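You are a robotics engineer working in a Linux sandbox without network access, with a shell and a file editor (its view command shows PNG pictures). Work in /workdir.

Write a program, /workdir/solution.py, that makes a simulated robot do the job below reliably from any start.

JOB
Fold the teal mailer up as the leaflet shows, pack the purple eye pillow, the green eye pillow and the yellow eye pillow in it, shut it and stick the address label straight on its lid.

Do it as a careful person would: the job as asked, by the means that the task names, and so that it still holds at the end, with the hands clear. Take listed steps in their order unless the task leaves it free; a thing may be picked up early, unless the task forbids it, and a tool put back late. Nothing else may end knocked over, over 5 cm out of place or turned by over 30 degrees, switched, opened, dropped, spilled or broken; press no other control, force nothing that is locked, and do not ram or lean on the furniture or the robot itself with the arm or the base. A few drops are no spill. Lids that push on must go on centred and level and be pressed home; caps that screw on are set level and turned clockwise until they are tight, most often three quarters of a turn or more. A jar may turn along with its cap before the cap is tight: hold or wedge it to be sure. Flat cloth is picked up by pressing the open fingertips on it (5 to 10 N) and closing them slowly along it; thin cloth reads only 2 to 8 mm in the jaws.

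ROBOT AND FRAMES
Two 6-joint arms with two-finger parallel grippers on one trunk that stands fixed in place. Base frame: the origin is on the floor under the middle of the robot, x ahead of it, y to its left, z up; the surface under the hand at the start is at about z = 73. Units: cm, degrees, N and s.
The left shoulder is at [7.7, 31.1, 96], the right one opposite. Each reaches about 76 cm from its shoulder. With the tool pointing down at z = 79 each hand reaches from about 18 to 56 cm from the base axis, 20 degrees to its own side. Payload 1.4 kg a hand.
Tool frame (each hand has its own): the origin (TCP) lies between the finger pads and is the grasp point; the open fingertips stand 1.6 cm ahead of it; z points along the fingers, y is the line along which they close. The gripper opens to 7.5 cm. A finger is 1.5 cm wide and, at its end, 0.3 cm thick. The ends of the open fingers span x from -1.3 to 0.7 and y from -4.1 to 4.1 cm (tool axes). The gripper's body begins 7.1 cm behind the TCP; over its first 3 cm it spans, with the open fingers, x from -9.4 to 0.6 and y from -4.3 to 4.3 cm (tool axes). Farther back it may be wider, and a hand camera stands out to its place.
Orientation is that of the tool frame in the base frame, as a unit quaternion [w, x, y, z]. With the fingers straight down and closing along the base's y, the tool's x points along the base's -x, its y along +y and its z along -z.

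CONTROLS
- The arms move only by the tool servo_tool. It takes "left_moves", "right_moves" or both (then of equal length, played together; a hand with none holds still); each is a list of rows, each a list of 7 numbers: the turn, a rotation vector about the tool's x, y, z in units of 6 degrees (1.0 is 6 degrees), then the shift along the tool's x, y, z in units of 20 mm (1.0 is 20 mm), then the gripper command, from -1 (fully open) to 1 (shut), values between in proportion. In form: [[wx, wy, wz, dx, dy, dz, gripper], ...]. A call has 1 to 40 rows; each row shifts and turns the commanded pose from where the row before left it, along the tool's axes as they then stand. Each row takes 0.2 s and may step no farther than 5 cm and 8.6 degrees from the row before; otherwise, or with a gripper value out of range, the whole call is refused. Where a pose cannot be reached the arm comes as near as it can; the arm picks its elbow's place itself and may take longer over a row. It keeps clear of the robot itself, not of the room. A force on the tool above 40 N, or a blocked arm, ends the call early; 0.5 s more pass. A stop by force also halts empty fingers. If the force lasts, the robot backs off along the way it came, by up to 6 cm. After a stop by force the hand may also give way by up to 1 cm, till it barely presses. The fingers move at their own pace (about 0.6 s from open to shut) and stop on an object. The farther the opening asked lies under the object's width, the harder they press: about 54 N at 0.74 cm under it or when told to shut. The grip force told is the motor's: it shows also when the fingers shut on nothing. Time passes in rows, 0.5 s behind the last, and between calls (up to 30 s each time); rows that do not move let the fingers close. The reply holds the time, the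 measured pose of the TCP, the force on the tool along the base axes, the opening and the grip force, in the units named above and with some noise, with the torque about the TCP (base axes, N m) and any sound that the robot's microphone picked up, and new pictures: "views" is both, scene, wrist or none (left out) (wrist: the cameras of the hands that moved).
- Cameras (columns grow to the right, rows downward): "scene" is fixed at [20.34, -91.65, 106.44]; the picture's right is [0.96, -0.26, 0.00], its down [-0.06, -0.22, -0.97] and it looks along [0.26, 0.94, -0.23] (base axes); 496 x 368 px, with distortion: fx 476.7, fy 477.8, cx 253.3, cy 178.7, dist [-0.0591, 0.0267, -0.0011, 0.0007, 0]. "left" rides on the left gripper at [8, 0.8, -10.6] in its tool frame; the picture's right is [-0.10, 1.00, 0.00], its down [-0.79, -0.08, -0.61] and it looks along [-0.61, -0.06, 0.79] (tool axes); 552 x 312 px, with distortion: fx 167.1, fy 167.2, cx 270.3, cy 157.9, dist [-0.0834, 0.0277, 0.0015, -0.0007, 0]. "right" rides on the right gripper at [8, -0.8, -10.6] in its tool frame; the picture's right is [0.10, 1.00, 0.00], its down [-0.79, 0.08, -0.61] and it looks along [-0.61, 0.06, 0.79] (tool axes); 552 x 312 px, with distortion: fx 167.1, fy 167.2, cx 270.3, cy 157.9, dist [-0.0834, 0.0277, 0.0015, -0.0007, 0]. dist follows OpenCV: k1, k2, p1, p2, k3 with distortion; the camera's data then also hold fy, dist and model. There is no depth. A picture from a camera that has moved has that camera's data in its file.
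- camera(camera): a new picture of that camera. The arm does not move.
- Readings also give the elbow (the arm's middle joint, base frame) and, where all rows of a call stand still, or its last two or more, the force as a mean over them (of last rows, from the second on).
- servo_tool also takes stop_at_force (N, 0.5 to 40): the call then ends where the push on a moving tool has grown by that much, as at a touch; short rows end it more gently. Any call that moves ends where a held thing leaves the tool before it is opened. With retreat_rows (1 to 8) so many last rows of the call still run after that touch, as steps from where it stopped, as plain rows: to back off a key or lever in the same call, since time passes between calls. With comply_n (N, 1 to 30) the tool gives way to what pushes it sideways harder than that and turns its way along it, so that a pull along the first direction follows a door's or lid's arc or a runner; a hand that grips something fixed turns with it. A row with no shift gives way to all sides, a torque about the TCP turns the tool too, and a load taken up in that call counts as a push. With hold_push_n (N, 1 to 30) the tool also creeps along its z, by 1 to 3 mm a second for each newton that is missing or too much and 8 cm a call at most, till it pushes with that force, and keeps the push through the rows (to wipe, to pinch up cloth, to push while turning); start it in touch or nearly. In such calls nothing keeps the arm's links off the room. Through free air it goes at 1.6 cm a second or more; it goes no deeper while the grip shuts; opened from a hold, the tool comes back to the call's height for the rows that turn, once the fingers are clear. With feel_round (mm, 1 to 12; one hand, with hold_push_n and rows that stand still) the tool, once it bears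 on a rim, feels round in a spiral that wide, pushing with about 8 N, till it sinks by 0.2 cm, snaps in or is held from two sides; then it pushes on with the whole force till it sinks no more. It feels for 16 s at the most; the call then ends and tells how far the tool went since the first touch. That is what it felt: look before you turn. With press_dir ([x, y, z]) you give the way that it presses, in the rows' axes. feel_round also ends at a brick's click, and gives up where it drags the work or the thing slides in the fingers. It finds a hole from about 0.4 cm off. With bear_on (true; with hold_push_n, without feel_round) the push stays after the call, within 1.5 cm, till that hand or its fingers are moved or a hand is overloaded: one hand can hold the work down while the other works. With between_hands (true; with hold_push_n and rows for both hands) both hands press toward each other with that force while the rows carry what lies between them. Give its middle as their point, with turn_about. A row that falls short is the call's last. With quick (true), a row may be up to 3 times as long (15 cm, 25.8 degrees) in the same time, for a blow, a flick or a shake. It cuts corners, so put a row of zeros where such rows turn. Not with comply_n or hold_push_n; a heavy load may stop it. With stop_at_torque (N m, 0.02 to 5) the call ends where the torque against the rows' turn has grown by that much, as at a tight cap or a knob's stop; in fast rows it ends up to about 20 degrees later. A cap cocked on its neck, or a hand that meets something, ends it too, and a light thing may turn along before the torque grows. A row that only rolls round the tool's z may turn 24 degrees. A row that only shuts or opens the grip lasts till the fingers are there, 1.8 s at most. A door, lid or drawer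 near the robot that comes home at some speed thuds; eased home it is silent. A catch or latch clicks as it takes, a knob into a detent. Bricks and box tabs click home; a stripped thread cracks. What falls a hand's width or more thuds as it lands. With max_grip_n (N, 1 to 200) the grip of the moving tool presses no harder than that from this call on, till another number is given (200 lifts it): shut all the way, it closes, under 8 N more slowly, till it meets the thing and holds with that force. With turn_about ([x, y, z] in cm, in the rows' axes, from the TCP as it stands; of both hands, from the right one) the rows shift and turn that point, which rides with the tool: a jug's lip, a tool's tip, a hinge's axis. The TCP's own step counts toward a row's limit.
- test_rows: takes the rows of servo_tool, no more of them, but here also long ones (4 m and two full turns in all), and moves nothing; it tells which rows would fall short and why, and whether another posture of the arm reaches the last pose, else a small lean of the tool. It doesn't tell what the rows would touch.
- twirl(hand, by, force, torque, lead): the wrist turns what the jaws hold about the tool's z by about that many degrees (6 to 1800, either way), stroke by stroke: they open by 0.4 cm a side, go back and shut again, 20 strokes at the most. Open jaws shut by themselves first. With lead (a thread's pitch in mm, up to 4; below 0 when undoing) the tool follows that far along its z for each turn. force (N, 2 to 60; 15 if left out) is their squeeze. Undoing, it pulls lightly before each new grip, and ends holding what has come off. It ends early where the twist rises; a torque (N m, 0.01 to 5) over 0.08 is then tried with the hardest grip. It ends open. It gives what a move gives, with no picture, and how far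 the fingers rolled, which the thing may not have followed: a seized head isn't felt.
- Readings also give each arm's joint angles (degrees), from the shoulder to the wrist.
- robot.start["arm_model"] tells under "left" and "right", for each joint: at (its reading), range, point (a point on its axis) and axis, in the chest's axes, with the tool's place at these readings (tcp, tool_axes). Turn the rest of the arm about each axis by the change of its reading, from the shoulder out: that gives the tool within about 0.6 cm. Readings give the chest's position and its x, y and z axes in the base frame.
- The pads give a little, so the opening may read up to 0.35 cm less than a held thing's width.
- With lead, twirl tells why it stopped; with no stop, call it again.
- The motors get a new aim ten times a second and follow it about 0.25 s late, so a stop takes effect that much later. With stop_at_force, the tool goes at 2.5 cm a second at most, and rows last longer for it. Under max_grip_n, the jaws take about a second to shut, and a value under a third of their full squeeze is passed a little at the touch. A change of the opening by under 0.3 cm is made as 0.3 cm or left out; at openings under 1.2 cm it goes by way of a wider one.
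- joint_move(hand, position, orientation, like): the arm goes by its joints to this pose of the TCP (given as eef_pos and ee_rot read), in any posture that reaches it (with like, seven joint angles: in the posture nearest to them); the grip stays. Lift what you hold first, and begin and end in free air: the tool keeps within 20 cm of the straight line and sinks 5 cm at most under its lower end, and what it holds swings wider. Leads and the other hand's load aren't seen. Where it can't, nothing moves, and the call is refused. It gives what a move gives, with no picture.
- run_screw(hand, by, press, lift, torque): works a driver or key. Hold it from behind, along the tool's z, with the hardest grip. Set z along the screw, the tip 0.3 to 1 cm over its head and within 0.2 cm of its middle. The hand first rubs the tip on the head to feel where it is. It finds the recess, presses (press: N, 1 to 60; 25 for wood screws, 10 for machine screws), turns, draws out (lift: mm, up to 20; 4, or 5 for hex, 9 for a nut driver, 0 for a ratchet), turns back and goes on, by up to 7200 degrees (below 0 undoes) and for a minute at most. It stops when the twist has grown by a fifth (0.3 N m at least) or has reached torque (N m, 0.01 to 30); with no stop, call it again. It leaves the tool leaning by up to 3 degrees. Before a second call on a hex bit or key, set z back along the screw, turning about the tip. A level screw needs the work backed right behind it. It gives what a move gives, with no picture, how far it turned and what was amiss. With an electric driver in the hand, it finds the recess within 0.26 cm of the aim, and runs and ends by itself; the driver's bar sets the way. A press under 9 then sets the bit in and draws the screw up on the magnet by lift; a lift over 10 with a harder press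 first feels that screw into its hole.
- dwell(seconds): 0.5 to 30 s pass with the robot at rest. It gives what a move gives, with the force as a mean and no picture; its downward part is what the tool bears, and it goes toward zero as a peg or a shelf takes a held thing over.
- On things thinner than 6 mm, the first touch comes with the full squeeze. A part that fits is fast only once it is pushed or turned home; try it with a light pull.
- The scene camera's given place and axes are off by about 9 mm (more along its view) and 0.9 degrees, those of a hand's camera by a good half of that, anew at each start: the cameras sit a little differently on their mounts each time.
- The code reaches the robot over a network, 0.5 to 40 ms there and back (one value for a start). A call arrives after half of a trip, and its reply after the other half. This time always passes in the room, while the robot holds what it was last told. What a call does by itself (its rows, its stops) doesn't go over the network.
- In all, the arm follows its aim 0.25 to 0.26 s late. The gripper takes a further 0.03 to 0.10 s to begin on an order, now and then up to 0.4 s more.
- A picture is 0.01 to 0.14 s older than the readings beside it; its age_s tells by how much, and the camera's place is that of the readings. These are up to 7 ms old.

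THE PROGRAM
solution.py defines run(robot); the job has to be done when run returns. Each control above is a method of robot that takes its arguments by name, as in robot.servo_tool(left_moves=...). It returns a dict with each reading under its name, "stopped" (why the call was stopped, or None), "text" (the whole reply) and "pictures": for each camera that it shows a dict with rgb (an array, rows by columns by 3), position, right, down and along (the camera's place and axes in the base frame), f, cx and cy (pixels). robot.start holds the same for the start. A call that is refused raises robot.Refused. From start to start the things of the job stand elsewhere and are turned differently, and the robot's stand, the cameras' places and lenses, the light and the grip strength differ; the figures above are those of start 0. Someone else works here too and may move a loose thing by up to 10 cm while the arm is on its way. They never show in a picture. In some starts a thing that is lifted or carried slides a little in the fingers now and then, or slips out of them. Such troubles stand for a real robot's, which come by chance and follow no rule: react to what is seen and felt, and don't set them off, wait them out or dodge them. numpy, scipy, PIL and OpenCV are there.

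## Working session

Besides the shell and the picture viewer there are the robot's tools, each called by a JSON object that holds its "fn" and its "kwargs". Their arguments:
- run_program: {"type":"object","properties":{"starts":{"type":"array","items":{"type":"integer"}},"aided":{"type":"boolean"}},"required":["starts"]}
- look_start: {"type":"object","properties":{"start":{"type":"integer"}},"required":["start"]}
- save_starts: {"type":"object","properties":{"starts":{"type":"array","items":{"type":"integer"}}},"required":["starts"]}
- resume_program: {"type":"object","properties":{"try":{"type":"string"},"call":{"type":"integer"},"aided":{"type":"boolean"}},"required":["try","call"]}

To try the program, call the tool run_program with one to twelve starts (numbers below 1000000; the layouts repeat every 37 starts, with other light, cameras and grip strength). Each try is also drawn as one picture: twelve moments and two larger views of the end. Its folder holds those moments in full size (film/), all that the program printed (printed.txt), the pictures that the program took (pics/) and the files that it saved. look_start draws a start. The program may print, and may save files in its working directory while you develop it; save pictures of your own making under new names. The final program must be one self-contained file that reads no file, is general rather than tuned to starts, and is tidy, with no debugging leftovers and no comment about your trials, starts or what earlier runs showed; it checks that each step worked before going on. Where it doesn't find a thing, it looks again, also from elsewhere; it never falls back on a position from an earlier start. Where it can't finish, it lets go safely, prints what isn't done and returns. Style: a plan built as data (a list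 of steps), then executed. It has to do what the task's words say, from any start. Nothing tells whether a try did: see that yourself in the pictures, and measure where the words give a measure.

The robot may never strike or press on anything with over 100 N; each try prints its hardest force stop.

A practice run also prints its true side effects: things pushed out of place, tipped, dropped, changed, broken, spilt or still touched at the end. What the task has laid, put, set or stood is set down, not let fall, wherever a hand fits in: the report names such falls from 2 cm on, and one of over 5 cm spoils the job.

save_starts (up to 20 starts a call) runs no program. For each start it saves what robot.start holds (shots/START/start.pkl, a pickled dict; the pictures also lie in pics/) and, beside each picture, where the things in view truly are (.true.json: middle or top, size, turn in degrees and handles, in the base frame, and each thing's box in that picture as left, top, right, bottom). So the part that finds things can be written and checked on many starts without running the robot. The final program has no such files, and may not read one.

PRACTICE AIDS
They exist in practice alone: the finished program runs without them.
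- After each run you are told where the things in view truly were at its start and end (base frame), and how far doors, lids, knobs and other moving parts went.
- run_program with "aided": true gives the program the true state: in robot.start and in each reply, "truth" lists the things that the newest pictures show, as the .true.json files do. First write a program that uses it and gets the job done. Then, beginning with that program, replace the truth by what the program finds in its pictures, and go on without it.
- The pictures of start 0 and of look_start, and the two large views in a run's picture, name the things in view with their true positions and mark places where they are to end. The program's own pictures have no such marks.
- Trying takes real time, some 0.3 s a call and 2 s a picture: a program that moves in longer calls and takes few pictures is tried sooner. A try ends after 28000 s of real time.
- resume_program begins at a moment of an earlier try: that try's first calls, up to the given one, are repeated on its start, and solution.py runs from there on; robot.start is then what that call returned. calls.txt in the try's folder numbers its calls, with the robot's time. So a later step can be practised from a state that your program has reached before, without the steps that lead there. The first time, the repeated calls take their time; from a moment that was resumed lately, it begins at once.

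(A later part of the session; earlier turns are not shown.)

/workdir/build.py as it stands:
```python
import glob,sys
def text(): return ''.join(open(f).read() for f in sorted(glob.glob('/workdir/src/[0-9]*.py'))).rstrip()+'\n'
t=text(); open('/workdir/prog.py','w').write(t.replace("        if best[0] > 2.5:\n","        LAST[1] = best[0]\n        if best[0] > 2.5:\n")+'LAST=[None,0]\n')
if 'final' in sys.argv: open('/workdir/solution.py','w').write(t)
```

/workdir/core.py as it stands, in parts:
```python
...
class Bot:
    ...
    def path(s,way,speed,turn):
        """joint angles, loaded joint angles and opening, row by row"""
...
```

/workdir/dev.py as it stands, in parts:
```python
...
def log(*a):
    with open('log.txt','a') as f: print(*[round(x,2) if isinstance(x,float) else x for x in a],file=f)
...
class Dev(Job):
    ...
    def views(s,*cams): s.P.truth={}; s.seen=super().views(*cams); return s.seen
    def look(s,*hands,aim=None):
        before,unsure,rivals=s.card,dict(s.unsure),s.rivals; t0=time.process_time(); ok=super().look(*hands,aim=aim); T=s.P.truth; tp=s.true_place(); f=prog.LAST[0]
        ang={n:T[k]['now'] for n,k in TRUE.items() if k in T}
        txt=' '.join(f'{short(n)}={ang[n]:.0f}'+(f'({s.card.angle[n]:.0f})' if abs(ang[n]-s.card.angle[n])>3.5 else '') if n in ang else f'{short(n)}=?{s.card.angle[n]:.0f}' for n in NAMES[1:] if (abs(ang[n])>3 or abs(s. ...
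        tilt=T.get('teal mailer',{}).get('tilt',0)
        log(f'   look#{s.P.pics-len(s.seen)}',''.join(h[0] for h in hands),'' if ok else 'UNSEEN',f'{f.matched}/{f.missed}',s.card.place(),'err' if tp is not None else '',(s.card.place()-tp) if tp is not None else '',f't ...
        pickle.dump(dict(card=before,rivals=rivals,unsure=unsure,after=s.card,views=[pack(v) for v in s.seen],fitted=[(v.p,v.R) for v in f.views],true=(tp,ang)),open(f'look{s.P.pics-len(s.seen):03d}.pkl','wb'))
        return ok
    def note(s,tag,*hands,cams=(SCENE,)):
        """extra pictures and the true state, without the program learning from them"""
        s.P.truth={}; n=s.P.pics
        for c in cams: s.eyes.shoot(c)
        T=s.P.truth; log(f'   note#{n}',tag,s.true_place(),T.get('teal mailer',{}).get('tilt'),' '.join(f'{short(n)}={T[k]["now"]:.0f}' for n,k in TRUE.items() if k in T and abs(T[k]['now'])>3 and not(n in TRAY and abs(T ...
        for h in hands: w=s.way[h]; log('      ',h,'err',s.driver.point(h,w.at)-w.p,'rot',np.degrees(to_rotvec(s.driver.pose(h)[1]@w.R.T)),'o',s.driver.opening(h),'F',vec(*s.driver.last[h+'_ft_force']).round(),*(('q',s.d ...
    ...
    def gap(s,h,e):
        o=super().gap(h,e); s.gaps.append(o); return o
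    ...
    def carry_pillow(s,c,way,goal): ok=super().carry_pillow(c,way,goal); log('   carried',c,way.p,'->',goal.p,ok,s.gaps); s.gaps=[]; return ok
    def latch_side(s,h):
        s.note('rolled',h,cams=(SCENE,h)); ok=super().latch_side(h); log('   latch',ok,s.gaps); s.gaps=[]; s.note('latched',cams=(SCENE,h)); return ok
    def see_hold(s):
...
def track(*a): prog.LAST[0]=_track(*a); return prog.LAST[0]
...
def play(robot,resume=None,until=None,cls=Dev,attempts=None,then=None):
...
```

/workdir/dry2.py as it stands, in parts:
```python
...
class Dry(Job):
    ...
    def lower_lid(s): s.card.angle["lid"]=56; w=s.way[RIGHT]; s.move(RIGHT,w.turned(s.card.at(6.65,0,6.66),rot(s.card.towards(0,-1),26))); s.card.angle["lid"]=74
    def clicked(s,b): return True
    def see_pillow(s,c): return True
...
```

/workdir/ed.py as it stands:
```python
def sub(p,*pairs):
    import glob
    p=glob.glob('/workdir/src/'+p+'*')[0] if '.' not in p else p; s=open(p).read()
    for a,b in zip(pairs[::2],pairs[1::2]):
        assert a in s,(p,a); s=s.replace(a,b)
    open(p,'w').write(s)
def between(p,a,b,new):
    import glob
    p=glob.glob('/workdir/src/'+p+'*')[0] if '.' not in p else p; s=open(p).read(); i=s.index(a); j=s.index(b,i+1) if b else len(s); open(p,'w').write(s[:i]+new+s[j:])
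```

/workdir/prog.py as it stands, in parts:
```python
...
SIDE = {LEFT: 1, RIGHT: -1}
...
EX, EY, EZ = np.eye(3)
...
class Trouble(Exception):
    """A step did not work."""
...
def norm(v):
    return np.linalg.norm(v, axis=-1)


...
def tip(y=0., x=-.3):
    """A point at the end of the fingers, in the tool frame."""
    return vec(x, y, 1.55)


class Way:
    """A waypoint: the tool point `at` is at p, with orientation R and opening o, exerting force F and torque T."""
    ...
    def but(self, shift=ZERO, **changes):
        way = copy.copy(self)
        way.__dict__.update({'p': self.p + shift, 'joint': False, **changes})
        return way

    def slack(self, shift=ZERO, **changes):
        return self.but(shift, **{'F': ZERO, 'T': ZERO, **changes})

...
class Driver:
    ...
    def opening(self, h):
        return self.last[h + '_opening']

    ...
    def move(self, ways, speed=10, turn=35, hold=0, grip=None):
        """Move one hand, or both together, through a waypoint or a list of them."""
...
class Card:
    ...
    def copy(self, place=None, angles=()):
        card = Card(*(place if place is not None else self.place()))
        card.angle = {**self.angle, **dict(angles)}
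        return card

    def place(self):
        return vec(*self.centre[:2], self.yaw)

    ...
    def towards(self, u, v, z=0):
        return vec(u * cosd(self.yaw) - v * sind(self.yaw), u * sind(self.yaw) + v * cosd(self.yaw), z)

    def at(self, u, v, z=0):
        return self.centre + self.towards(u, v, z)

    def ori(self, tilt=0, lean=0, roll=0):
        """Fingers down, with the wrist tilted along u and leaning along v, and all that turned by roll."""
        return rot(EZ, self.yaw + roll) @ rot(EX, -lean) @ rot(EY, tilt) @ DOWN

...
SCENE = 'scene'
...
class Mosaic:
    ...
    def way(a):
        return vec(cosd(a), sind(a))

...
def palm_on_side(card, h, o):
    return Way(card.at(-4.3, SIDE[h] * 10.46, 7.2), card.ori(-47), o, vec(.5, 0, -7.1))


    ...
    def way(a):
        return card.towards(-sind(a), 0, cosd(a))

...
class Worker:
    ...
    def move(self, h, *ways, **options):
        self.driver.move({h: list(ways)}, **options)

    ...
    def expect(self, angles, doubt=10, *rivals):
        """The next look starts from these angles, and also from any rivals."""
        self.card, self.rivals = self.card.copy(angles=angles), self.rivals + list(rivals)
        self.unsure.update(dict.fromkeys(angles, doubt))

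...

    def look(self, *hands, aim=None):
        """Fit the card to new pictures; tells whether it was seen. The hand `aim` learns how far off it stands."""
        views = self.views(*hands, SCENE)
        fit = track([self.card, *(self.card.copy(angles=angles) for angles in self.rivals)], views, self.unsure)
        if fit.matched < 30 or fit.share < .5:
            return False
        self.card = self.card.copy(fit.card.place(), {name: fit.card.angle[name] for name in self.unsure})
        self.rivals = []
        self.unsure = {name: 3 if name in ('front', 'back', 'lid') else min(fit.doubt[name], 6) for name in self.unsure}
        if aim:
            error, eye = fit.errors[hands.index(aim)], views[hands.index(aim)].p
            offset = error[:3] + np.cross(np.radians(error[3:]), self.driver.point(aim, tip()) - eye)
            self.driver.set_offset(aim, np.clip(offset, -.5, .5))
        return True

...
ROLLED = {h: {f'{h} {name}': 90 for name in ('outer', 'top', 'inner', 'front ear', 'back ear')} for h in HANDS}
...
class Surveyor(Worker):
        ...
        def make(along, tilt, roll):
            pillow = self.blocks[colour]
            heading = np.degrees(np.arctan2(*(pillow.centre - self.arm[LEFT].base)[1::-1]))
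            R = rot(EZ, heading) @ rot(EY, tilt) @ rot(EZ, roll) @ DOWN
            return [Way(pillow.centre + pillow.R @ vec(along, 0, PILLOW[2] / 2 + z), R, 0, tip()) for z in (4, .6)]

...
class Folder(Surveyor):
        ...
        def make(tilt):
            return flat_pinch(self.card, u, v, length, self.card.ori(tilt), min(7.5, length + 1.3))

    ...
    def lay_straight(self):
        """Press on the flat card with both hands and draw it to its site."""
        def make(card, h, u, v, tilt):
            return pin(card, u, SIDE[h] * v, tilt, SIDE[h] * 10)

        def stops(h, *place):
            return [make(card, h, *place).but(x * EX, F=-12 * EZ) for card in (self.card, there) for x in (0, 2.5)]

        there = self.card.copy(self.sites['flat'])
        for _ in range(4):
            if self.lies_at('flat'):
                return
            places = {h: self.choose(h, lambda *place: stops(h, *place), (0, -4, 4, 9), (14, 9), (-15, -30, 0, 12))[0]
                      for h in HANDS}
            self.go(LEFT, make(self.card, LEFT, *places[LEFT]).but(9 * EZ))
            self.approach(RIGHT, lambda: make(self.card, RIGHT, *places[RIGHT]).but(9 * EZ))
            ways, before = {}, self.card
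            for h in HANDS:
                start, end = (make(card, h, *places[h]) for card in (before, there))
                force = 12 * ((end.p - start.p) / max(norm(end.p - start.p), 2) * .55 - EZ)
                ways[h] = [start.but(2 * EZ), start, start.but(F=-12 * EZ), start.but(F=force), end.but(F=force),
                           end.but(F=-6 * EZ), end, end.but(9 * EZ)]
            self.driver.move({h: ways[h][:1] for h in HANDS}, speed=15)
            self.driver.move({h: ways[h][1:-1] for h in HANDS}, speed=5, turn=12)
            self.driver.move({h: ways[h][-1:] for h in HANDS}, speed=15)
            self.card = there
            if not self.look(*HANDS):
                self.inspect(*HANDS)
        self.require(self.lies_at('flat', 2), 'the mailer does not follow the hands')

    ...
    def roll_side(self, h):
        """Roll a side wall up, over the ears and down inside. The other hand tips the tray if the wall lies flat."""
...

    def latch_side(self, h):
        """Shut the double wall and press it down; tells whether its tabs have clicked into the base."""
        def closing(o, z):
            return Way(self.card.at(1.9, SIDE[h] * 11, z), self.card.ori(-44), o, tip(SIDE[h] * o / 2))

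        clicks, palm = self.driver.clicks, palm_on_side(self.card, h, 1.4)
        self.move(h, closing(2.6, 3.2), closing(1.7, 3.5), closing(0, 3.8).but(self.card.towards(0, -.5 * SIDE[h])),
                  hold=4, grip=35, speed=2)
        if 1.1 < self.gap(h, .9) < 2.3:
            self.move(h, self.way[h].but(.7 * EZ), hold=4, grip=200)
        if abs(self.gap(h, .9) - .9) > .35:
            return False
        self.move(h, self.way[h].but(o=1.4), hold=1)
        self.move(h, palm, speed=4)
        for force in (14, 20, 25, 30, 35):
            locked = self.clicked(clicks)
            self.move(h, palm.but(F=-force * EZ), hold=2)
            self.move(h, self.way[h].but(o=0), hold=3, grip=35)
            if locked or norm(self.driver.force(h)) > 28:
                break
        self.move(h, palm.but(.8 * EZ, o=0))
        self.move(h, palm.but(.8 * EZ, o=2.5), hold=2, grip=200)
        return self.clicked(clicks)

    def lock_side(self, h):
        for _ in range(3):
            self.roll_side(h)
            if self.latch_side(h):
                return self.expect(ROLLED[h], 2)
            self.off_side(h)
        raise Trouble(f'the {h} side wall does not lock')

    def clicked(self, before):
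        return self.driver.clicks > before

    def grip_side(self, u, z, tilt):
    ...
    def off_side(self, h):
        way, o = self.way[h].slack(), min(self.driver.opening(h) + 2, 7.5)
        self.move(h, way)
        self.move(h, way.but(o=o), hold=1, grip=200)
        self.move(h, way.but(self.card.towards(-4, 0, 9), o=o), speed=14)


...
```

```bash
cd /workdir; cat > e1.py <<'E'
from ed import *
sub('7b','''    def look(self, *hands, aim=None):
        """Fit the card to new pictures; tells whether it was seen. The hand `aim` learns how far off it stands."""
        views = self.views(*hands, SCENE)
        fit = track([self.card, *(self.card.copy(angles=angles) for angles in self.rivals)], views, self.unsure)
''','''    def look(self, *hands, aim=None, places=()):
        """Fit the card to new pictures; tells whether it was seen. The hand `aim` learns how far off it stands."""
        views = self.views(*hands, SCENE)
        guesses = [self.card, *(self.card.copy(angles=angles) for angles in self.rivals), *map(self.card.copy, places)]
        fit = track(guesses, views, self.unsure)
''')
sub('8b','''            ways, before = {}, self.card
            for h in HANDS:
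                start, end = (make(card, h, *places[h]) for card in (before, there))
''','''            ways = {}
            for h in HANDS:
                start, end = (make(card, h, *places[h]) for card in (self.card, there))
''','''            self.card = there
            if not self.look(*HANDS):
''','''            before, self.card = self.card.place(), there
            if not self.look(*HANDS, places=np.linspace(before, there.place(), 4)[:3]):
''')
between('8b','    def latch_side','    def clicked','''    def latch_side(self, h):
        """Shut the double wall and press it down till its tabs click into the base."""
        def closing(o, z):
            return Way(self.card.at(1.9, SIDE[h] * 11, z), self.card.ori(-44), o, tip(SIDE[h] * o / 2))

        clicks, palm = self.driver.clicks, palm_on_side(self.card, h, 1.4)
        self.move(h, closing(2.6, 3.2), closing(1.7, 3.5), closing(0, 3.8).but(self.card.towards(0, -.5 * SIDE[h])),
                  hold=4, grip=35, speed=2)
        if 1.1 < self.gap(h, .9) < 2.3:
            self.move(h, self.way[h].but(.7 * EZ), hold=4, grip=200)
        if abs(self.gap(h, .9) - .9) > .35:
            return
        self.move(h, self.way[h].but(o=1.4), hold=1)
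        self.move(h, palm, speed=4)
        for force in (14, 20, 25, 30):
            locked = self.clicked(clicks)
            self.move(h, palm.but(F=-force * EZ), hold=2)
            self.move(h, self.way[h].but(o=0), hold=3, grip=35)
            if locked or norm(self.driver.force(h)) > 25:
                break

    def lock_side(self, h):
        for _ in range(3):
            clicks = self.driver.clicks
            self.roll_side(h)
            with contextlib.suppress(Trouble):
                self.latch_side(h)
            self.move(h, self.way[h].slack(.8 * EZ))
            self.move(h, self.way[h].but(o=max(self.driver.opening(h), 2.5)), hold=2, grip=200)
            if self.clicked(clicks):
                return self.expect(ROLLED[h], 2)
            self.off_side(h)
        raise Trouble(f'the {h} side wall does not lock')

''')
sub('dev.py','def look(s,*hands,aim=None):','def look(s,*hands,aim=None,**k):','super().look(*hands,aim=aim)','super().look(*hands,aim=aim,**k)',
"s.note('rolled',h,cams=(SCENE,h)); ok=super().latch_side(h); log('   latch',ok,s.gaps); s.gaps=[]; s.note('latched',cams=(SCENE,h)); return ok",
"s.note('rolled',h,cams=(SCENE,h)); super().latch_side(h); log('   latch',s.gaps,s.way[h].F); s.gaps=[]; s.note('latched',h,cams=(SCENE,h))")
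E
PYTHONPATH=. python3 e1.py && python3 build.py; cat dry2.py | head -60; cat dryall.sh; cat > solution.py <<'E'
import sys; sys.path.insert(0,'/workdir')
from dev import *
def run(robot): play(robot,resume=('097_start14',53),until=7,attempts=2)
E
```

```text
"""Kinematic dry run over layouts."""
import dev; from dev import *; from dry import Mock; from world import world
class Dry(Job):
    extra=False; tag=''
    def survey(s):
        s.blocks={'things': Block((45, 0, TABLE + 3), 0, (60, 140, 10), 0)}; s.home(*HANDS); s.card,s.blocks=world(s.driver.robot.r.n); s.bad={}
        leg=s.driver.leg; s.driver.q=lambda h:s.driver.aim[h]
        def watch(h,end,q_end,rows):
            q0=s.driver.aim[h]; out=leg(h,end,q_end,rows); arm=s.arm[h]; Q=np.array([arm.inverse(p,R) for p,R,o in out]); g=OTHER[h]
            room=clearance(arm.balls(Q if end.joint else q_end[None],end.o),s.arm[g].balls(s.driver.aim[g],s.way[g].o),None,{n:b for n,b in s.blocks.items() if n not in COLOURS or 'pack' not in s.tag and 'clear' not in s.tag})
            room={k:v.min()+{'table':1.1,'arm':1,'shelf':.5}.get(k,.7) for k,v in room.items()}; room['turn']=2-arm.miss(q_end,end)[1]
            room.update({'card-'+n:b.distance(s.card.cloud()).min() for n,b in s.blocks.items()})
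            for k,v in room.items():
                if v<0: key=(s.tag,h[0],k); s.bad[key]=min(s.bad.get(key,0),round(v,1))
            return out
        s.driver.leg=watch
    def look(s,*h,aim=None): s.driver.robot.r.pics+=len(h)+1; return True
    def gap(s,h,e): return e
    def lower_lid(s): s.card.angle["lid"]=56; w=s.way[RIGHT]; s.move(RIGHT,w.turned(s.card.at(6.65,0,6.66),rot(s.card.towards(0,-1),26))); s.card.angle["lid"]=74
    def clicked(s,b): return True
    def see_pillow(s,c): return True
    def see_label(s): return True
    def choose(s,h,make,*c,**k):
        r=super().choose(h,make,*c,**k)
        if c[-1][-1]==-135: s.acts.append(str(r))
        return r
    def views(s,*c): return []
    def check_label(s): s.watch(on_lid(s.card,0),s.card.axes())
    def transfer(s,c,spots,st):
        p=s.blocks[c]; ok=super().transfer(c,spots,st)
        if ok and len(spots)>1: s.acts.append(f'{p.centre[:2].round().astype(int)}>{s.blocks[c].centre[:2].round().astype(int)}{s.blocks[c].yaw}')
        return ok
    def drag(s,c): s.acts.append('drag%s'%s.blocks[c].centre[:2].round().astype(int)); super().drag(c)
    def route(s,h,*a):
        v=super().route(h,*a)
        if prog.LAST[1]>.5 and hasattr(s,'bad'): s.bad[s.tag,h[0],'route']=-round(prog.LAST[1],1)
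        return v
prog.find_label=lambda *a:None
def dry(n):
    m=Mock(n); s=Dry(Proxy(m)); s.acts=[]; t=time.time()
    try:
        for name,steps,after,_ in PLAN:
            for step,*args in steps+after: s.tag=' '.join([step]+[a[0] for a in args if isinstance(a,str)]); getattr(s,step)(*args)
    except Trouble as e: print('  TROUBLE',s.tag,e)
    return f'{n} {m.t:.0f}s {m.calls}c {m.pics}p {time.time()-t:.0f}cpu '+' '.join(s.acts)+' | '+'; '.join(f'{" ".join(k)} {v}' for k,v in s.bad.items())
if __name__=='__main__':
    os.makedirs('/tmp/mock',exist_ok=True); os.chdir('/tmp/mock')
    for n in sys.argv[1:]: print(dry(int(n)),flush=True)
export OMP_NUM_THREADS=1; cd /workdir
(python3 dry2.py $(seq 0 2 36) > /tmp/d0.txt &  python3 dry2.py $(seq 1 2 35) > /tmp/d1.txt; wait); cat /tmp/d0.txt /tmp/d1.txt | sed 's/take_label r label -0.7//; s/[0-9]*s [0-9]*c [0-9]*p [0-9]*cpu//' | grep -v '| *$' | cut -c1-300
```

{"fn": "resume_program", "kwargs": {"try": "097_start14", "call": 53, "aided": true}}

```text
start 14: the program ran to its end; ended at 542 s after 321 calls; force stops 0; side effects: none; picture: runs/105_start14/film.png
truly, at the start (base frame, cm): teal mailer middle [43.4, -1.7, 73.1], turned -124.0 degrees; eye pillow middle [34.2, 34.3, 73.9], turned -34.0 degrees; teal mailer inside top [43.7, -2.0, 73.3], turned -124.0 degrees; eye pillow middle [57.4, 36.8, 73.9], turned 136.0 degrees; eye pillow middle [68.7, 22.3, 73.9], turned 37.0 degrees; address label middle [51.5, -42.4, 80.5], turned -81.0 degrees; teal mailer left front ear middle [42.9, 14.9, 73.1], turned to -0.0 degrees (shut 90.0, open 0.0); teal mailer right front ear middle [27.7, -7.4, 73.1], turned to -0.0 degrees (shut 90.0, open 0.0); teal mailer front wall middle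 [35.2, 3.8, 73.1], turned to 0.0 degrees (shut 90.0, open 0.0); teal mailer right wall top middle [33.4, -16.4, 73.1], turned to 0.0 degrees (shut 90.0, open 0.0); teal mailer right outer wall middle [35.4, -13.4, 73.1], turned to 0.0 degrees (shut 90.0, open 0.0); teal mailer right inner wall middle [31.4, -19.3, 73.1], turned to 0.0 degrees (shut 90.0, open 0.0); teal mailer left outer wall middle [51.3, 9.9, 73.1], turned to 0.0 degrees (shut 90.0, open 0.0); teal mailer left wall top middle [53.3, 12.9, 73.1], turned to 0.0 degrees (shut 90.0, open 0.0); teal mailer left inner wall middle [55.3, 15.8, 73.1], turned to 0.0 degrees (shut 90.0, open 0.0); foam insert middle [41.7, 48.5, 75.3], turned -89.0 degrees
truly, at the end (base frame, cm): teal mailer middle [40.7, -0.7, 73.1], turned -90.0 degrees; eye pillow middle [34.2, 34.3, 73.9], turned -34.0 degrees; teal mailer inside top [41.1, -0.7, 73.3], turned -90.0 degrees; eye pillow middle [57.4, 36.8, 73.9], turned 136.0 degrees; eye pillow middle [68.7, 22.3, 73.9], turned 37.0 degrees; address label middle [42.9, -43.6, 73.0], turned -72.0 degrees; foam insert middle [41.7, 48.5, 75.3], turned -89.0 degrees; teal mailer right lid wing middle [47.3, -12.8, 86.3], turned to -1.3 degrees (shut 90.0, open 0.0); teal mailer left lid wing middle [47.2, 11.4, 86.3], turned to 2.7 degrees (shut 90.0, open 0.0); teal mailer right wall top middle [40.7, -11.2, 79.7], turned to 88.5 degrees (shut 90.0, open 0.0); teal mailer left wall top middle [40.7, 9.8, 79.6], turned to 91.8 degrees (shut 90.0, open 0.0); teal mailer left front ear middle [37.0, 9.8, 76.3], turned to 89.6 degrees (shut 90.0, open 0.0); teal mailer right outer wall middle [40.7, -11.5, 76.4], turned to 89.6 degrees (shut 90.0, open 0.0); teal mailer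 left outer wall middle [40.7, 10.2, 76.4], turned to 89.6 degrees (shut 90.0, open 0.0); teal mailer right inner wall middle [40.7, -10.8, 76.5], turned to 90.9 degrees (shut 90.0, open 0.0); teal mailer left inner wall middle [40.7, 9.5, 76.4], turned to 87.5 degrees (shut 90.0, open 0.0)
truly, parts that move: teal mailer left front ear turns from 90 (shut) to 0 (open) degrees: -0 at the start, -0 to 161 on the way, 89.6 at the end; teal mailer right front ear turns from 90 (shut) to 0 (open) degrees: -0 at the start, -0 to 167.4 on the way, 89.6 at the end; teal mailer front wall turns from 90 (shut) to 0 (open) degrees: 0 at the start, 0 to 88.9 on the way, 88.9 at the end; teal mailer right wall top turns from 90 (shut) to 0 (open) degrees: 0 at the start, 0 to 99.1 on the way, 88.5 at the end; teal mailer right outer wall turns from 90 (shut) to 0 (open) degrees: 0 at the start, -0.1 to 90.4 on the way, 89.6 at the end; teal mailer right inner wall turns from 90 (shut) to 0 (open) degrees: 0 at the start, 0 to 112.1 on the way, 90.9 at the end; teal mailer left outer wall turns from 90 (shut) to 0 (open) degrees: 0 at the start, -0.5 to 90.4 on the way, 89.6 at the end; teal mailer left wall top turns from 90 (shut) to 0 (open) degrees: 0 at the start, -0.3 to 99.4 on the way, 91.8 at the end
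```

```bash
cd /workdir; cut -c1-170 runs/105_start14/log.txt
```

```text
[53] t=92 2.0 lay_straight
   look#0 r  307/3 [ 42.4  -1.2 -34.5] err [ 0.   0.  -0.1]   
   look#2 lr  435/12 [38.1 -1.8 -6.4] err [ 0.1  0.1 -0.1]   
   look#5 r  317/4 [38.2 -1.8 -6.4] err [0.1 0.1 0. ]   
   look#7 lr  434/6 [37.1 -1.8 -2.3] err [0.1 0.1 0.1]   
[73] t=114 3.0 prise left wing
   look#10 l  284/1 [37.  -1.6 -2.3] err [0.  0.3 0.1]   off [ 0.2 -0.2  0.2]
   pinch True [5.36, 5.36, 5.32, 5.06]
   look#12 l  279/1 [37.  -1.5 -1.7] err [-0.   0.3  0.7]  Lw=13 
[87] t=133 3.1 raise_back
   look#14 r  328/9 [37.1 -1.8 -1.7] err [0.  0.  0.6]  Lw=13 
   pin err [-0.1 -0.4 -0.6]
   look#16 l  268/2 [37.  -1.5 -1.8] err [-0.1  0.3  0.6]  Lw=13 off [ 0.2 -0.1  0.2]
   look#18 l  239/5 [36.4 -1.6  0.9] err [ 0.  -0.   0.3]  Lw=17 
[104] t=161 4.0 crease_back
   look#20 r  330/1 [36.4 -1.7  1. ] err [ 0.  -0.1  0.4]  Lw=17 
   pin err [-0.  -0.6 -0.4]
   look#22 l  327/15 [36.3 -1.4  1.3] err [-0.1  0.2  0.7]  Lbe=-11 Lw=18 Rw=-0 
[117] t=187 5.0 carry_by_lid
   look#24 l  241/17 [36.3 -1.5  1.1] err [-0.1  0.   0.5]  Lbe=-11 Lw=18 Rw=-0 
   look#26 l  255/13 [40.6 -8.1 -0.5] err [ 0.1 -0.1 -0.1]  Lbe=-11 Lw=12 
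   gaps [0.22, 0.22]
[128] t=203 5.1 home right
[129] t=204 6.0 clamp_front
   look#28 l  336/6 [40.7 -7.9 -0.3] err [0.1 0.  0.1]  back=80 lid=4 Lbe=-11 Lw=12 
   pinch True [5.9, 5.9, 5.88, 5.62]
   look#30 l  330/8 [40.6 -7.8 -0.8] err [0.1 0.2 0.5]  back=79 Lfe=13 Lbe=-11 Lw=12 
   look#32 r  255/2 [40.5 -7.9 -0.9] err [0.1 0.1 0.5]  back=79 lid=4 Lfe=13 Rbe=-11 
   pin err [-0.8 -0.2 -0.5]
   look#34 l  283/4 [40.5 -7.8 -1.1] err [0.1 0.2 0.3]  back=79 Lfe=13 Rbe=-11 off [-0.2 -0.1  0.2]
   look#36 r  193/5 [40.4 -8.  -1.2] err [ 0.1 -0.   0.2]  front=35 Lfe=30 Lbe=-11 Lw=12 
   gaps [0.2, 0.26, 0.2]
[167] t=264 6.1 fold_ear left back
   look#38 l  238/27 [40.2 -8.1 -1. ] err [0.  0.1 0.4]  front=86 back=77 Lbe=-11 Lw=12 Rbe=-11 
   look#40 l  291/7 [40.1 -8.  -0.5] err [ 0.   0.3 -0.2]  front=86 back=67 lid=4 Lfe=13 Lbe=81 Lw=12 
[174] t=274 6.2 fold_ear left front
   look#42 l  336/11 [40.2 -8.2 -0.5] err [ 0.1  0.1 -0.1]  front=86 back=67 Lfe=13 Rbe=-10 
   look#44 l  337/4 [40.2 -8.2 -0.5] err [ 0.1  0.1 -0.1]  front=86 Lfe=85 Lbe=81 Lw=12 
[181] t=284 6.3 tap_back
   look#46 l  232/11 [40.2 -8.3 -0.6] err [ 0.1  0.  -0.2]  front=86 Lbe=81 Lw=12 Rbe=-10 
   look#48 l  220/15 [40.1 -8.3 -0.1] err [0.1 0.  0.3]  front=86 Lbe=81 Lw=11 
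[190] t=294 6.4 hold_ears
   look#50 l  295/6 [40.1 -8.3 -0. ] err [0.  0.  0.4]  front=86(82) Lfe=84 Lbe=81 Lw=11 
   gaps [0.22]
[203] t=314 6.5 fold_ear right back
   look#52 r  242/5 [40.2 -8.2  0.9] err [ 0.1 -0.   0.3]  front=87(83) back=92 Lfe=89 Lbe=89 Lw=11 Rbe=-10 
   look#54 r  157/22 [41.5 -6.8  5.1] err [ 0.1 -0.   0.5]  lid=4 Lfe=89 Lbe=89 Lw=11 Rbe=46(55) 
  TROUBLE the right back ear panel stands at 55 degrees []
   note#56 trouble [41.3 -6.8  4.6] 0 lid=4 Lw=11 Rbe=46
  RECOVER
   look#59 lr  465/19 [42.  -7.7  0.5] err [0.1 0.1 0.9]  Lfe=83 Rbe=46 
[224] t=338 6.0 clamp_front
   look#62 r  257/1 [42.  -7.6  0.6] err [0.1 0.2 0.9]  front=50 Lfe=83 Rbe=46 
   gaps [0.2]
[231] t=350 6.1 fold_ear left back
[231] t=350 6.2 fold_ear left front
[231] t=350 6.3 tap_back
   look#64 l  273/8 [41.5 -7.7  0.6] err [ 0.1 -0.  -0. ]  front=86 Lbe=80 Lw=11 Rbe=46 
   look#66 l  222/10 [41.3 -7.6  1.8] err [0.  0.  0.1]  front=86 Lbe=80 Lw=13 Rbe=46 
[240] t=360 6.4 hold_ears
   look#68 l  254/7 [41.3 -7.7  1.9] err [ 0.  -0.   0.3]  front=86 Lfe=83 Lbe=80 Lw=13 Rbe=46 
   gaps [0.22]
[254] t=380 6.5 fold_ear right back
   look#70 r  221/7 [41.4 -7.6  3.1] err [ 0.2 -0.1  0.5]  front=86 back=91 Lfe=88 Lbe=88 Lw=13 Rbe=46 
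   look#72 r  197/11 [41.4 -7.3  3.5] err [0.1 0.2 0.9]  front=86 back=91 Lfe=88 Lbe=89 Rbe=87 
[261] t=392 6.6 fold_ear right front
   look#74 r  250/4 [41.5 -7.4  3.4] err [0.1 0.1 0.8]  front=86 back=91 Lfe=88 Lbe=89 Lw=13 
   look#76 r  278/15 [41.4 -7.6  3.4] err [ 0.1 -0.1  0.8]  front=86 Lfe=88 Lbe=89 Rfe=88(84) Rbe=87 
[268] t=402 6.7 lock_side right
   look#78 r  246/6 [41.5 -7.5  3.6] err [0.2 0.  1. ]  front=86 back=91 Lfe=88 Lbe=89 Lw=13 
   note#80 rolled [41.6 -7.2  4.6] 0 Ro=90 Rt=99 Ri=43
       right err [0.  0.3 0.5] rot [ 0.9 -0.4  0.7] o 3.04 F [ 0. -0.  5.]
   latch [1.64, 0.86] [ -0.  -0. -30.]
   note#82 latched [41.5 -7.3  3.6] 0 Ro=90 Rt=71 Ri=109
       right err [-0.8 -0.1 -0.8] rot [0.1 2.  1.3] o 0.88 F [ 2. -0. 22.]
   look#84 r  240/10 [41.5 -7.4  3.8] err [0.2 0.  0.2]  front=86 back=91 Lfe=88 Lbe=89 Lw=13 
   note#86 rolled [41.3 -7.3  3.6] 0 Ro=88 Rt=68 Ri=84
       right err [-1.2  0.  -0.7] rot [-0.2  2.4  0.8] o 3.2 F [ 0. -0.  1.]
    !! heard: click, click
   latch [0.86, 0.86] [ -0.  -0. -30.]
   note#88 latched [41.4 -7.3  3.6] 0 Ro=90 Rt=91 Ri=90
       right err [-0.9 -0.2 -0.9] rot [-0.4  2.3  0.9] o 0.88 F [ 1.  1. 24.]
[321] t=471 6.8 off_side left
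[324] t=475 6.9 home left
[325] t=478 6.10 off_side right
[328] t=481 7.0 take_tray left
   look#90 r  210/24 [41.7 -7.6  3.4] err [0.1 0.  0.8]  front=86 back=91 
   gaps [0.84, 0.84]
[335] t=488 7.1 fold_ear left back
[335] t=488 7.2 fold_ear left front
[335] t=488 7.3 flatten_wing
[338] t=494 7.4 lock_side left
   look#92 l  230/12 [41.6 -7.8  3. ] err [ 0.  -0.   0.4]  front=86 back=89 
   note#94 rolled [41.7 -8.1  1.6] 0 Lt=99 Li=36 Ro=90 Rt=89 Ri=91
       left err [ 0.2 -0.3  0.7] rot [-0.3 -0.9 -0.2] o 3.2 F [-1.  2.  5.]
    !! heard: click, click
   latch [1.52, 1.1] [ -0.  -0. -25.]
   note#96 latched [41.7 -8.2  1.6] 0 Ro=90 Rt=90 Ri=91
       left err [-0.8 -0.  -0.9] rot [ 0.9  1.4 -1.9] o 0.88 F [-1.  0. 22.]
[362] t=526 7.5 off_side left
[365] t=530 7.6 home left
[366] t=532 7.7 slide_tray pack
   gaps [0.84]
[369] t=537 7.8 off_side right
[372] t=540 7.9 home right
   note#98 end [39.7 -0.2 -0.4] 0 Ro=90 Rt=88 Ri=91
[374] END t=542 640 s real
```

```bash
cd /workdir; cat src/6_things.py; cat world.py; cat src/8c_finish.py
```

```text
# ---------------------------------------------------------------- seeing the other things

COLOURS = {'purple': lambda a, b: np.minimum(-b, a + .1) / .15,
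           'green': lambda a, b: np.minimum(-a, b + .2 * a) / .12,
           'yellow': lambda a, b: np.minimum(b - 1.2 * a - .05, .5 - 2 * np.abs(a - .16)) / .15}
PILLOW, LABEL, FEEDER, FOAM = (11.8, 5.4, 1.8), (9, 6, .3), (12, 12, 7.5), (23.4, 5.6, 4.6)


class Mosaic:
    """Some views blended on a square, with rows along the x and columns along the y of the axes given."""

    def __init__(self, views, centre, half, step, axes=np.eye(3)):
        self.step, ticks = step, np.arange(-int(half / step), int(half / step) + 1) * step
        self.points = centre + np.stack(np.meshgrid(ticks, ticks, 0, indexing='ij'), -1)[:, :, 0] @ axes.T
        layers, weights = [], []
        for view in views:
            sight = self.points - view.p
            layers.append(sample(view.rgb, view.project(self.points)))
            weights.append(view.shows(self.points) * view.focus[0] ** 2 * -(sight @ axes[:, 2]) / norm(sight) ** 3)
        weights = np.array(weights)
        weights *= weights > .25 * weights.max(0)
        self.seen = weights.sum(0) > 0
        self.light = np.log((weights[..., None] * layers).sum(0) / (weights.sum(0)[..., None] + 1e-9) + 10)

    def chroma(self):
        return self.light[..., 0] - self.light[..., 1], self.light[..., 1] - self.light[..., 2]

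    def mean(self, feature, yaw, size, offset=(0, 0)):
        """Round each point, the mean of what is seen of a feature in a rectangle that is turned by yaw."""
        reach = int((norm(vec(*size)) / 2 + norm(vec(*offset))) / self.step) + 1
        grid = np.moveaxis(np.mgrid[-reach:reach + 1, -reach:reach + 1], 0, -1) * self.step @ rot(EZ, yaw)[:2, :2]
        kernel = np.clip((vec(*size) / 2 - np.abs(grid - offset)) / self.step + .5, 0, 1).prod(-1)
        total, seen = (cv2.filter2D(np.float32(layer), -1, np.float32(kernel / kernel.sum()), borderType=0)
                       for layer in (feature * self.seen, self.seen))
        return total / np.maximum(seen, .2), seen

    def best(self, score, yaws):
        scores = np.array([score(yaw) for yaw in yaws])
        i, row, column = np.unravel_index(scores.argmax(), scores.shape)
        return self.points[row, column], yaws[i], scores.max()


def search(views, centre, half, scorer, yaws, axes=np.eye(3)):
    """The place, yaw and score of the best match in a square: first coarsely, then finely."""
    mosaic = Mosaic(views, centre, half, .4, axes)
    place, yaw, _ = mosaic.best(scorer(mosaic), yaws)
    mosaic = Mosaic(views, place, 10, .125, axes)
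    return mosaic.best(scorer(mosaic), yaw + np.arange(-7., 8))


def find_pillow(views, colour, centre, half):
    def scorer(mosaic):
        feature = np.clip(COLOURS[colour](*mosaic.chroma()), 0, 1)

        def score(yaw):
            inside, seen = mosaic.mean(feature, yaw, (11.6, 5.5))
            return (2 * inside - 1.9 * mosaic.mean(feature, yaw, (14.2, 8.5))[0]) * np.minimum(seen + .3, 1)
        return score

    place, yaw, score = search(views, centre, half, scorer, np.arange(-90., 90, 7.5))
    return Block(place, yaw, PILLOW, 0) if score > .25 else None


def find_label(views, centre, half, axes=np.eye(3)):
    """The label is brighter than what lies beyond each of its sides."""
    def scorer(mosaic):
        bright = mosaic.light.min(-1)
        white = np.clip((bright - np.percentile(bright[mosaic.seen], 50) - .1) / .3, 0, 1) if mosaic.seen.any() else 0

        def score(yaw):
            sides = []
            for out, size in ((vec(4.5, 0), (.5, 5)), (vec(0, 3), (8, .5))):
                for k in (1, -1):
                    (inner, _), (outer, seen) = (mosaic.mean(bright, yaw, size, k * (out + d * unit(out)))
                                                 for d in (-.25, .4))
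                    sides.append(np.tanh((inner - outer) * 3) * (seen > .3))
            return (np.mean(sides, 0) + np.min(sides, 0) / 2) * mosaic.mean(white, yaw, LABEL[:2])[0]
        return score

    place, yaw, score = search(views, centre, half, scorer, np.arange(-90., 90, 6), axes)
    return Block(place, yaw, LABEL) if score > .2 else None


def feeder_under(label):
    return Block(vec(*label.centre[:2], TABLE + FEEDER[2] / 2) + label.R @ vec(3.8, 0, 0), label.yaw, FEEDER)


def find_foam(views):
    """The dark block that bounds the free part of the table on the left."""
    mosaic = Mosaic(views, (42, 50, TABLE), 28, .4)
    bright, warm = mosaic.light.mean(-1), sum(mosaic.chroma())
    warm = np.clip(1 + (warm - np.median(warm[mosaic.seen])) / .2, 0, 1)

    def score(yaw):
        (cool, seen), (dark, _) = (mosaic.mean(f, yaw, FOAM[:2]) for f in (1 - warm, bright))
        (wood, _), (lit, _) = (mosaic.mean(f, yaw, (FOAM[0], 2), (0, -3.8)) for f in (warm, bright))
        return cool * wood * seen * np.clip(.3 + 2 * (lit - dark), 0, 1) * (mosaic.points[..., 1] > 30)

    place, yaw, score = mosaic.best(score, [0])
    return Block(place + FOAM[2] / 2 * EZ, yaw, FOAM) if score > .25 else None


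from prog import *
import json
def things(n):
    T=[]
    for c in('scene','left','right'):
        for t in json.load(open(f'/workdir/shots/{n}/pics/000_{c}.true.json'))['things']:
            if not any(t['name']==u['name'] and t.get('centre')==u.get('centre') for u in T): T.append(t)
    return T
def world(n):
    T=things(n); m=[t for t in T if t['name']=='teal mailer'][0]; card=Card(*m['centre'][:2],m['yaw']+90); B={}
    for c,t in zip(COLOURS,[t for t in T if t['name']=='eye pillow']): B[c]=Block(t['centre'],wrap(t['yaw']+90,180),PILLOW,0)
    t=[t for t in T if t['name']=='address label'][0]; B['label']=Block(t['centre'],t['yaw']+90,LABEL); B['feeder']=feeder_under(B['label'])
    F=[t['centre'] for t in T if t['name']=='foam insert']; far=card.cloud()[:,0].max()
    edge=min(e for e in(15,20.5,25,30) if e+50>far)
    y=min([y for y in(38,44,48,54,58) if y>max(card.centre[1]+49,max(B[c].centre[1]+abs(sind(B[c].yaw))*5.9+6 for c in COLOURS))] or [60])
    c=F[0] if F else (edge+16.5,y,75.3); B['foam']=Block(vec(*c)-1.5*EY,0,FOAM)
    B['stand']=Block((max(65,far+1)+10.3,-2,83),0,(20,44,20),0)
    return card,B
# ---------------------------------------------------------------- packing, shutting and labelling

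class Job(Folder):
    def __init__(self, robot):
        super().__init__(robot)
        self.packed = []

    def pack(self, colour):
        """Lay a pillow on top of those in the tray, by way of a handier place if need be."""
        for _ in range(4):
            if colour in self.packed:
                return
            self.inspect(LEFT)
            if self.transfer(colour, [stacked(self.card, len(self.packed))], 20):
                self.see_pillow(colour)
                u, v, _ = (self.blocks[colour].centre - self.card.centre) @ self.card.axes()
                self.require(abs(u) < 4 and abs(v) < 5, f'the {colour} pillow is not in the tray')
                self.packed.append(colour)
                del self.blocks[colour]
                return
            spots = [spot for _, spot in self.parking(colour, balls_round(self.card.cloud(), 6))]
            self.transfer(colour, spots[:12:2], 55) or self.drag(colour)
        raise Trouble(f'the {colour} pillow cannot be gripped')

    def fold_tuck(self):
        if self.bent('tuck', 40):
            return
        self.approach(LEFT, lambda: tuck_grip(self.card, 0, 3, 12))
        a = max(self.card.angle['tuck'], 0)
        self.move(LEFT, tuck_grip(self.card, a, 3, 12), tuck_grip(self.card, a, 3))
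        self.driver.settle(LEFT, .2)
        self.move(LEFT, tuck_grip(self.card, a).slack(), hold=4, grip=200)
        self.require_grip(LEFT, 'tuck flap')
        self.move(LEFT, *(tuck_grip(self.card, b) for b in np.linspace(a, 104, 8)[1:]), turn=25, hold=2)
        self.move(LEFT, tuck_grip(self.card, 85), tuck_grip(self.card, 70), tuck_grip(self.card, 52).slack())
        self.move(LEFT, tuck_grip(self.card, 52, 2.5), tuck_grip(self.card, 52, 2.5, 13))
        self.check(LEFT, {'tuck': 51}, 38, doubt=6)

    def start_wing(self, h):
        """Bend a wing so far that a finger can go on to push it from outside."""
        name = f'{h} wing'
        if self.bent(name, 30):
            return
        self.approach(h, lambda: wing_grip(self.card, h, max(self.card.angle[name], 3), 3.5, 17.5))
        a = max(self.card.angle[name], 3)
        self.move(h, wing_grip(self.card, h, a, 3.5))
        self.move(h, wing_grip(self.card, h, a).slack(), hold=4, grip=20)
        self.require_grip(h, 'wing')
        self.move(h, *(wing_grip(self.card, h, b) for b in np.linspace(15, 78, 5)), turn=25, hold=2)
        self.move(h, wing_grip(self.card, h, 37).slack())
        self.move(h, wing_grip(self.card, h, 37, 2.5), wing_grip(self.card, h, 37, 2.5, 17), grip=200)
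        self.expect({name: 38}, 6)

    def fold_wing(self, h):
        """Push a wing flat against the lid and take both between the fingers, while the other hand bears the push."""
        g, held = OTHER[h], self.way[OTHER[h]]
        self.approach(h, lambda: beside_lid(self.card, h, 0, 1.7, 16.5))
        ways = [behind_wing(self.card, h, a, 37) for a in (37, 48, 60, 75, 90, 105, 120, 135, 150, 160)]
        bearing = [held.but(F=held.F - way.F, T=held.T - np.cross(way.p - held.p, way.F) / 100) for way in ways]
        self.driver.move({h: ways, g: bearing}, speed=5)
        self.driver.move({h: lid_grip(self.card, h, 0, 0), g: held}, hold=4)
        self.move(h, lid_grip(self.card, h, 0, 1.6 * (h == LEFT)), grip=200)
        self.expect({f'{h} wing': 172}, 2)
        self.require_grip(h, 'lid and its wing', .75, .35)

    def off_wing(self, h, a, gap):
        self.move(h, beside_lid(self.card, h, a, 2.1, 6.7), hold=1)
        self.move(h, beside_lid(self.card, h, a, gap, 9.2), beside_lid(self.card, h, a, gap, 15), speed=5)
        self.expect({f'{h} wing': 98})

    def crease_lid(self):
        """Bend the lid forward, and slide the box to its last site on the way back."""
        self.move(LEFT, *(lid_grip(self.card, LEFT, a) for a in (0, 10, 20, 30, 45, 58)), turn=20, hold=2)
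        self.require_grip(LEFT, 'lid and its wing', .75, .35)
        self.card = self.card.copy(self.sites['shut'])
        self.move(LEFT, lid_grip(self.card, LEFT, 37, .3), lid_grip(self.card, LEFT, 29, 0), speed=6, turn=20)
        self.off_wing(LEFT, 29, 3.4)
        self.check(LEFT, {'lid': 28}, 18, doubt=5)

    def bend_tuck(self):
        """The right hand pinches the tuck flap towards the lid, against the left hand behind the box."""
        def together(*stages, speed):
            ways = [straddle(card, *stage) for stage in stages]
            stops = [stop.but(F=-card.towards(1, 0) * max(way.F @ card.towards(1, 0) - .3, 0)) for way in ways]
            self.driver.move({LEFT: stops, RIGHT: ways}, speed=speed)

        def over():
            return straddle(self.card, self.card.angle['lid'], self.card.angle['tuck'], 3.9, -20, 7.5).slack(3 * EZ)

        self.go(LEFT, backstop(self.card).but(self.card.towards(1.5, 0, 1)))
        self.approach(RIGHT, over)
        card, stop, a = self.card, backstop(self.card), self.card.angle['lid']
        self.move(LEFT, stop)
        self.move(RIGHT, over().but(-2.4 * EZ))
        for h in HANDS:
            self.driver.settle(h)
        together((max(a, 42), 56, 3.9, -20, 7.5), (max(a, 50), 62, 3.9, -20, 7.5), (55, 72, 3.8, -20, 7.5), speed=5)
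        together((56, 85, 3.7, -22), (56, 100, 3.6, -24), (56, 117, 3.5, -24), speed=4)
        self.driver.move({LEFT: stop, RIGHT: self.way[RIGHT].slack(F=-1.5 * EZ)}, hold=2)
        self.expect({'lid': 53, 'tuck': 114}, 6, {'lid': a, 'tuck': 52})

    def lower_lid(self):
        """Turn the pinched lid down until the tuck flap has gone in behind the front wall."""
        for _ in range(5):
            self.require(self.look(RIGHT), 'the mailer is not in sight')
            self.require_bent('tuck', 102, 140)
            a = self.card.angle['lid']
            if a >= 70:
                return
            step, way = min(74 - a, 12), self.way[RIGHT]
            self.move(RIGHT, way.turned(self.card.at(6.65, 0, 6.66), rot(self.card.towards(0, -1), step)), speed=4,
                      hold=2)
            self.expect({'lid': a + .8 * step, 'tuck': self.card.angle['tuck']}, 4)
        raise Trouble('the lid does not go down')

    def press_lid(self):
        """The front finger lets the tuck flap go and the rear one pushes the lid home."""
        card, way = self.card, self.way[RIGHT]
        side, hinge = -np.sign(way.at[1]), card.at(6.65, 0, 6.66)
        way = way.but(p=way.point(tip(side * way.o / 2)), o=6, at=tip(3 * side), F=-4 * EZ)
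        self.move(RIGHT, way, hold=2)
        for a, tilt, push in ((80, -22, 4), (90, -5, 5)):
            p = way.turned(hinge, rot(card.towards(0, -1), a - card.angle['lid'])).p
            self.move(RIGHT, way.but(p=p, R=straddle(card, a, 90, 3, tilt).R, F=-push * EZ), speed=4)
        self.move(RIGHT, self.way[RIGHT].but(F=-15 * EZ), hold=3)
        self.lift(RIGHT, 8 * EZ)
        self.lift(LEFT, card.towards(1, 3, 7))
        self.expect({'tuck': 90, 'left wing': 90, 'right wing': 90}, 3, {'lid': 50, 'tuck': 55})
        self.check(RIGHT, {'lid': 90}, 64, doubt=8)

    def press_home(self):
        for _ in range(2):
            if self.bent('lid', 86):
                return
            self.approach(RIGHT, lambda: on_label(self.card, -5, -15).but(6 * EZ))
            way = on_label(self.card.copy(angles={'lid': 90}), -5, -15)
            self.move(RIGHT, way.but(F=-4 * EZ), way.but(F=-18 * EZ), speed=4, hold=3)
            self.lift(RIGHT, 9 * EZ)
            self.check(RIGHT, {'lid': 90}, doubt=8)
        self.require_bent('lid', 86)

    def see_label(self):
        """Look closely at the label on its feeder; tells whether it still lies where it was thought to."""
        before = self.blocks['label']
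        now = find_label(self.views(RIGHT), before.centre, 15) or self.seek('label')
        self.blocks.update(label=now, feeder=feeder_under(now))
        return norm(now.centre - before.centre) < 1.5 and abs(now.yaw - before.yaw) < 8

    def require_label(self):
        if abs(self.gap(RIGHT, .1) - .1) > .085:
            self.held.pop(RIGHT, None)
            raise Trouble('the label is not between the fingers')

    def take_label(self):
        def make(hold):
            label = self.blocks['label']
            return [label_grip(label, hold, 3).but(label.R @ shift) for shift in (vec(-5, 0, 2), ZERO)]

        def margin(hold):
            ways = *make(hold), laying(self.card, hold, 33, 3), laying(self.card, hold, 6)
            return min(8, *(Arm.margin(self.arm[RIGHT].solve(way.point(), way.R)) for way in ways))

        for _ in range(4):
            hold = max(map(label_hold, (0, 15, -15, 30, -30)), key=margin)
            self.go(RIGHT, make(hold)[0])
            if self.see_label():
                break
        (far, way), label = make(hold), self.blocks['label']
        self.move(RIGHT, far.but(-2 * EZ), way)
        self.driver.settle(RIGHT)
        self.move(RIGHT, way.but(o=0), hold=4, grip=20)
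        self.move(RIGHT, way.but(label.R @ vec(-.5, 0, 2), o=0), speed=3)
        self.move(RIGHT, way.but(label.R @ vec(-2, 0, 7), o=0), speed=6)
        self.require_label()
        self.held[RIGHT] = hold

    def watch(self, point, axes):
        choice, _ = self.choose(LEFT, lambda *choice: [watching(point, axes, *choice)], (0, -8, -16, -24),
                                (0, -45, -90, 45, -135))
        self.go(LEFT, watching(point, axes, *choice))

    def see_hold(self):
        """Look how the label sits in the fingers, in which it may have slid."""
        self.go(RIGHT, showing(self.card))
        self.require_label()
        swing, along, across = self.held[RIGHT]
        p, R = self.driver.point(RIGHT, tip()), self.driver.pose(RIGHT)[1]
        axes = frame(-R[:, 1], x=R[:, 2]) @ rot(EY, 5)
        centre = p - axes @ rot(EZ, -swing) @ vec(along, across, 0)
        self.watch(centre, axes)
        label = find_label(self.views(LEFT), centre, 8, axes)
        if label and norm(label.centre - centre) < 3 and abs(label.yaw + swing) < 30:
            self.held[RIGHT] = -label.yaw, *((p - label.centre) @ axes @ label.R)[:2]

    def lay_label(self):
        """The far end goes on first, and the left hand pins it while the right one lets go."""
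        if RIGHT not in self.held:
            return
        self.see_hold()
        self.approach(RIGHT, lambda: laying(self.card, self.held[RIGHT], 33, 3))
        self.require_label()
        card, hold = self.card, self.held[RIGHT]
        self.move(RIGHT, laying(card, hold, 33, 1.5))
        self.driver.settle(RIGHT)
        self.move(RIGHT, *(laying(card, hold, a) for a in (33, 25, 15, 6)), speed=3)
        self.tap_label(2.8)
        opened = self.way[RIGHT].but(.5 * EZ, o=1.4)
        del self.held[RIGHT]
        self.move(RIGHT, opened, hold=2)
        self.move(RIGHT, opened.but(card.towards(-5, 0, .5)), speed=3, grip=200)
        self.lift(RIGHT, card.towards(-2, -8, 6))
        self.home(RIGHT)
        self.lift(LEFT, 2 * EZ)

    def tap_label(self, u):
        tilts, _ = self.choose(LEFT, lambda *tilts: [on_label(self.card, u, *tilts)], (0, 15, -15), (20, 0, 40),
                               (-30, -60, -90, 60))
        way = on_label(self.card, u, *tilts)
        self.go(LEFT, way.but(3 * EZ))
        self.move(LEFT, way.but(EZ), way, way.but(F=-8 * EZ))

    def press_label(self):
        for u in (0, -3):
            self.tap_label(u)
            self.lift(LEFT, 3 * EZ)

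    def check_label(self):
        self.watch(on_lid(self.card, 0), self.card.axes())
        self.check(LEFT, {'lid': 90}, 86, doubt=4)
        label = find_label(self.views(LEFT), on_lid(self.card, 0), 10, self.card.axes())
        self.require(label, 'the label is not to be seen on the lid')
        self.require(abs(label.yaw) < 8 and norm(label.centre - on_lid(self.card, 0)) < 2.5, 'the label is askew')
```

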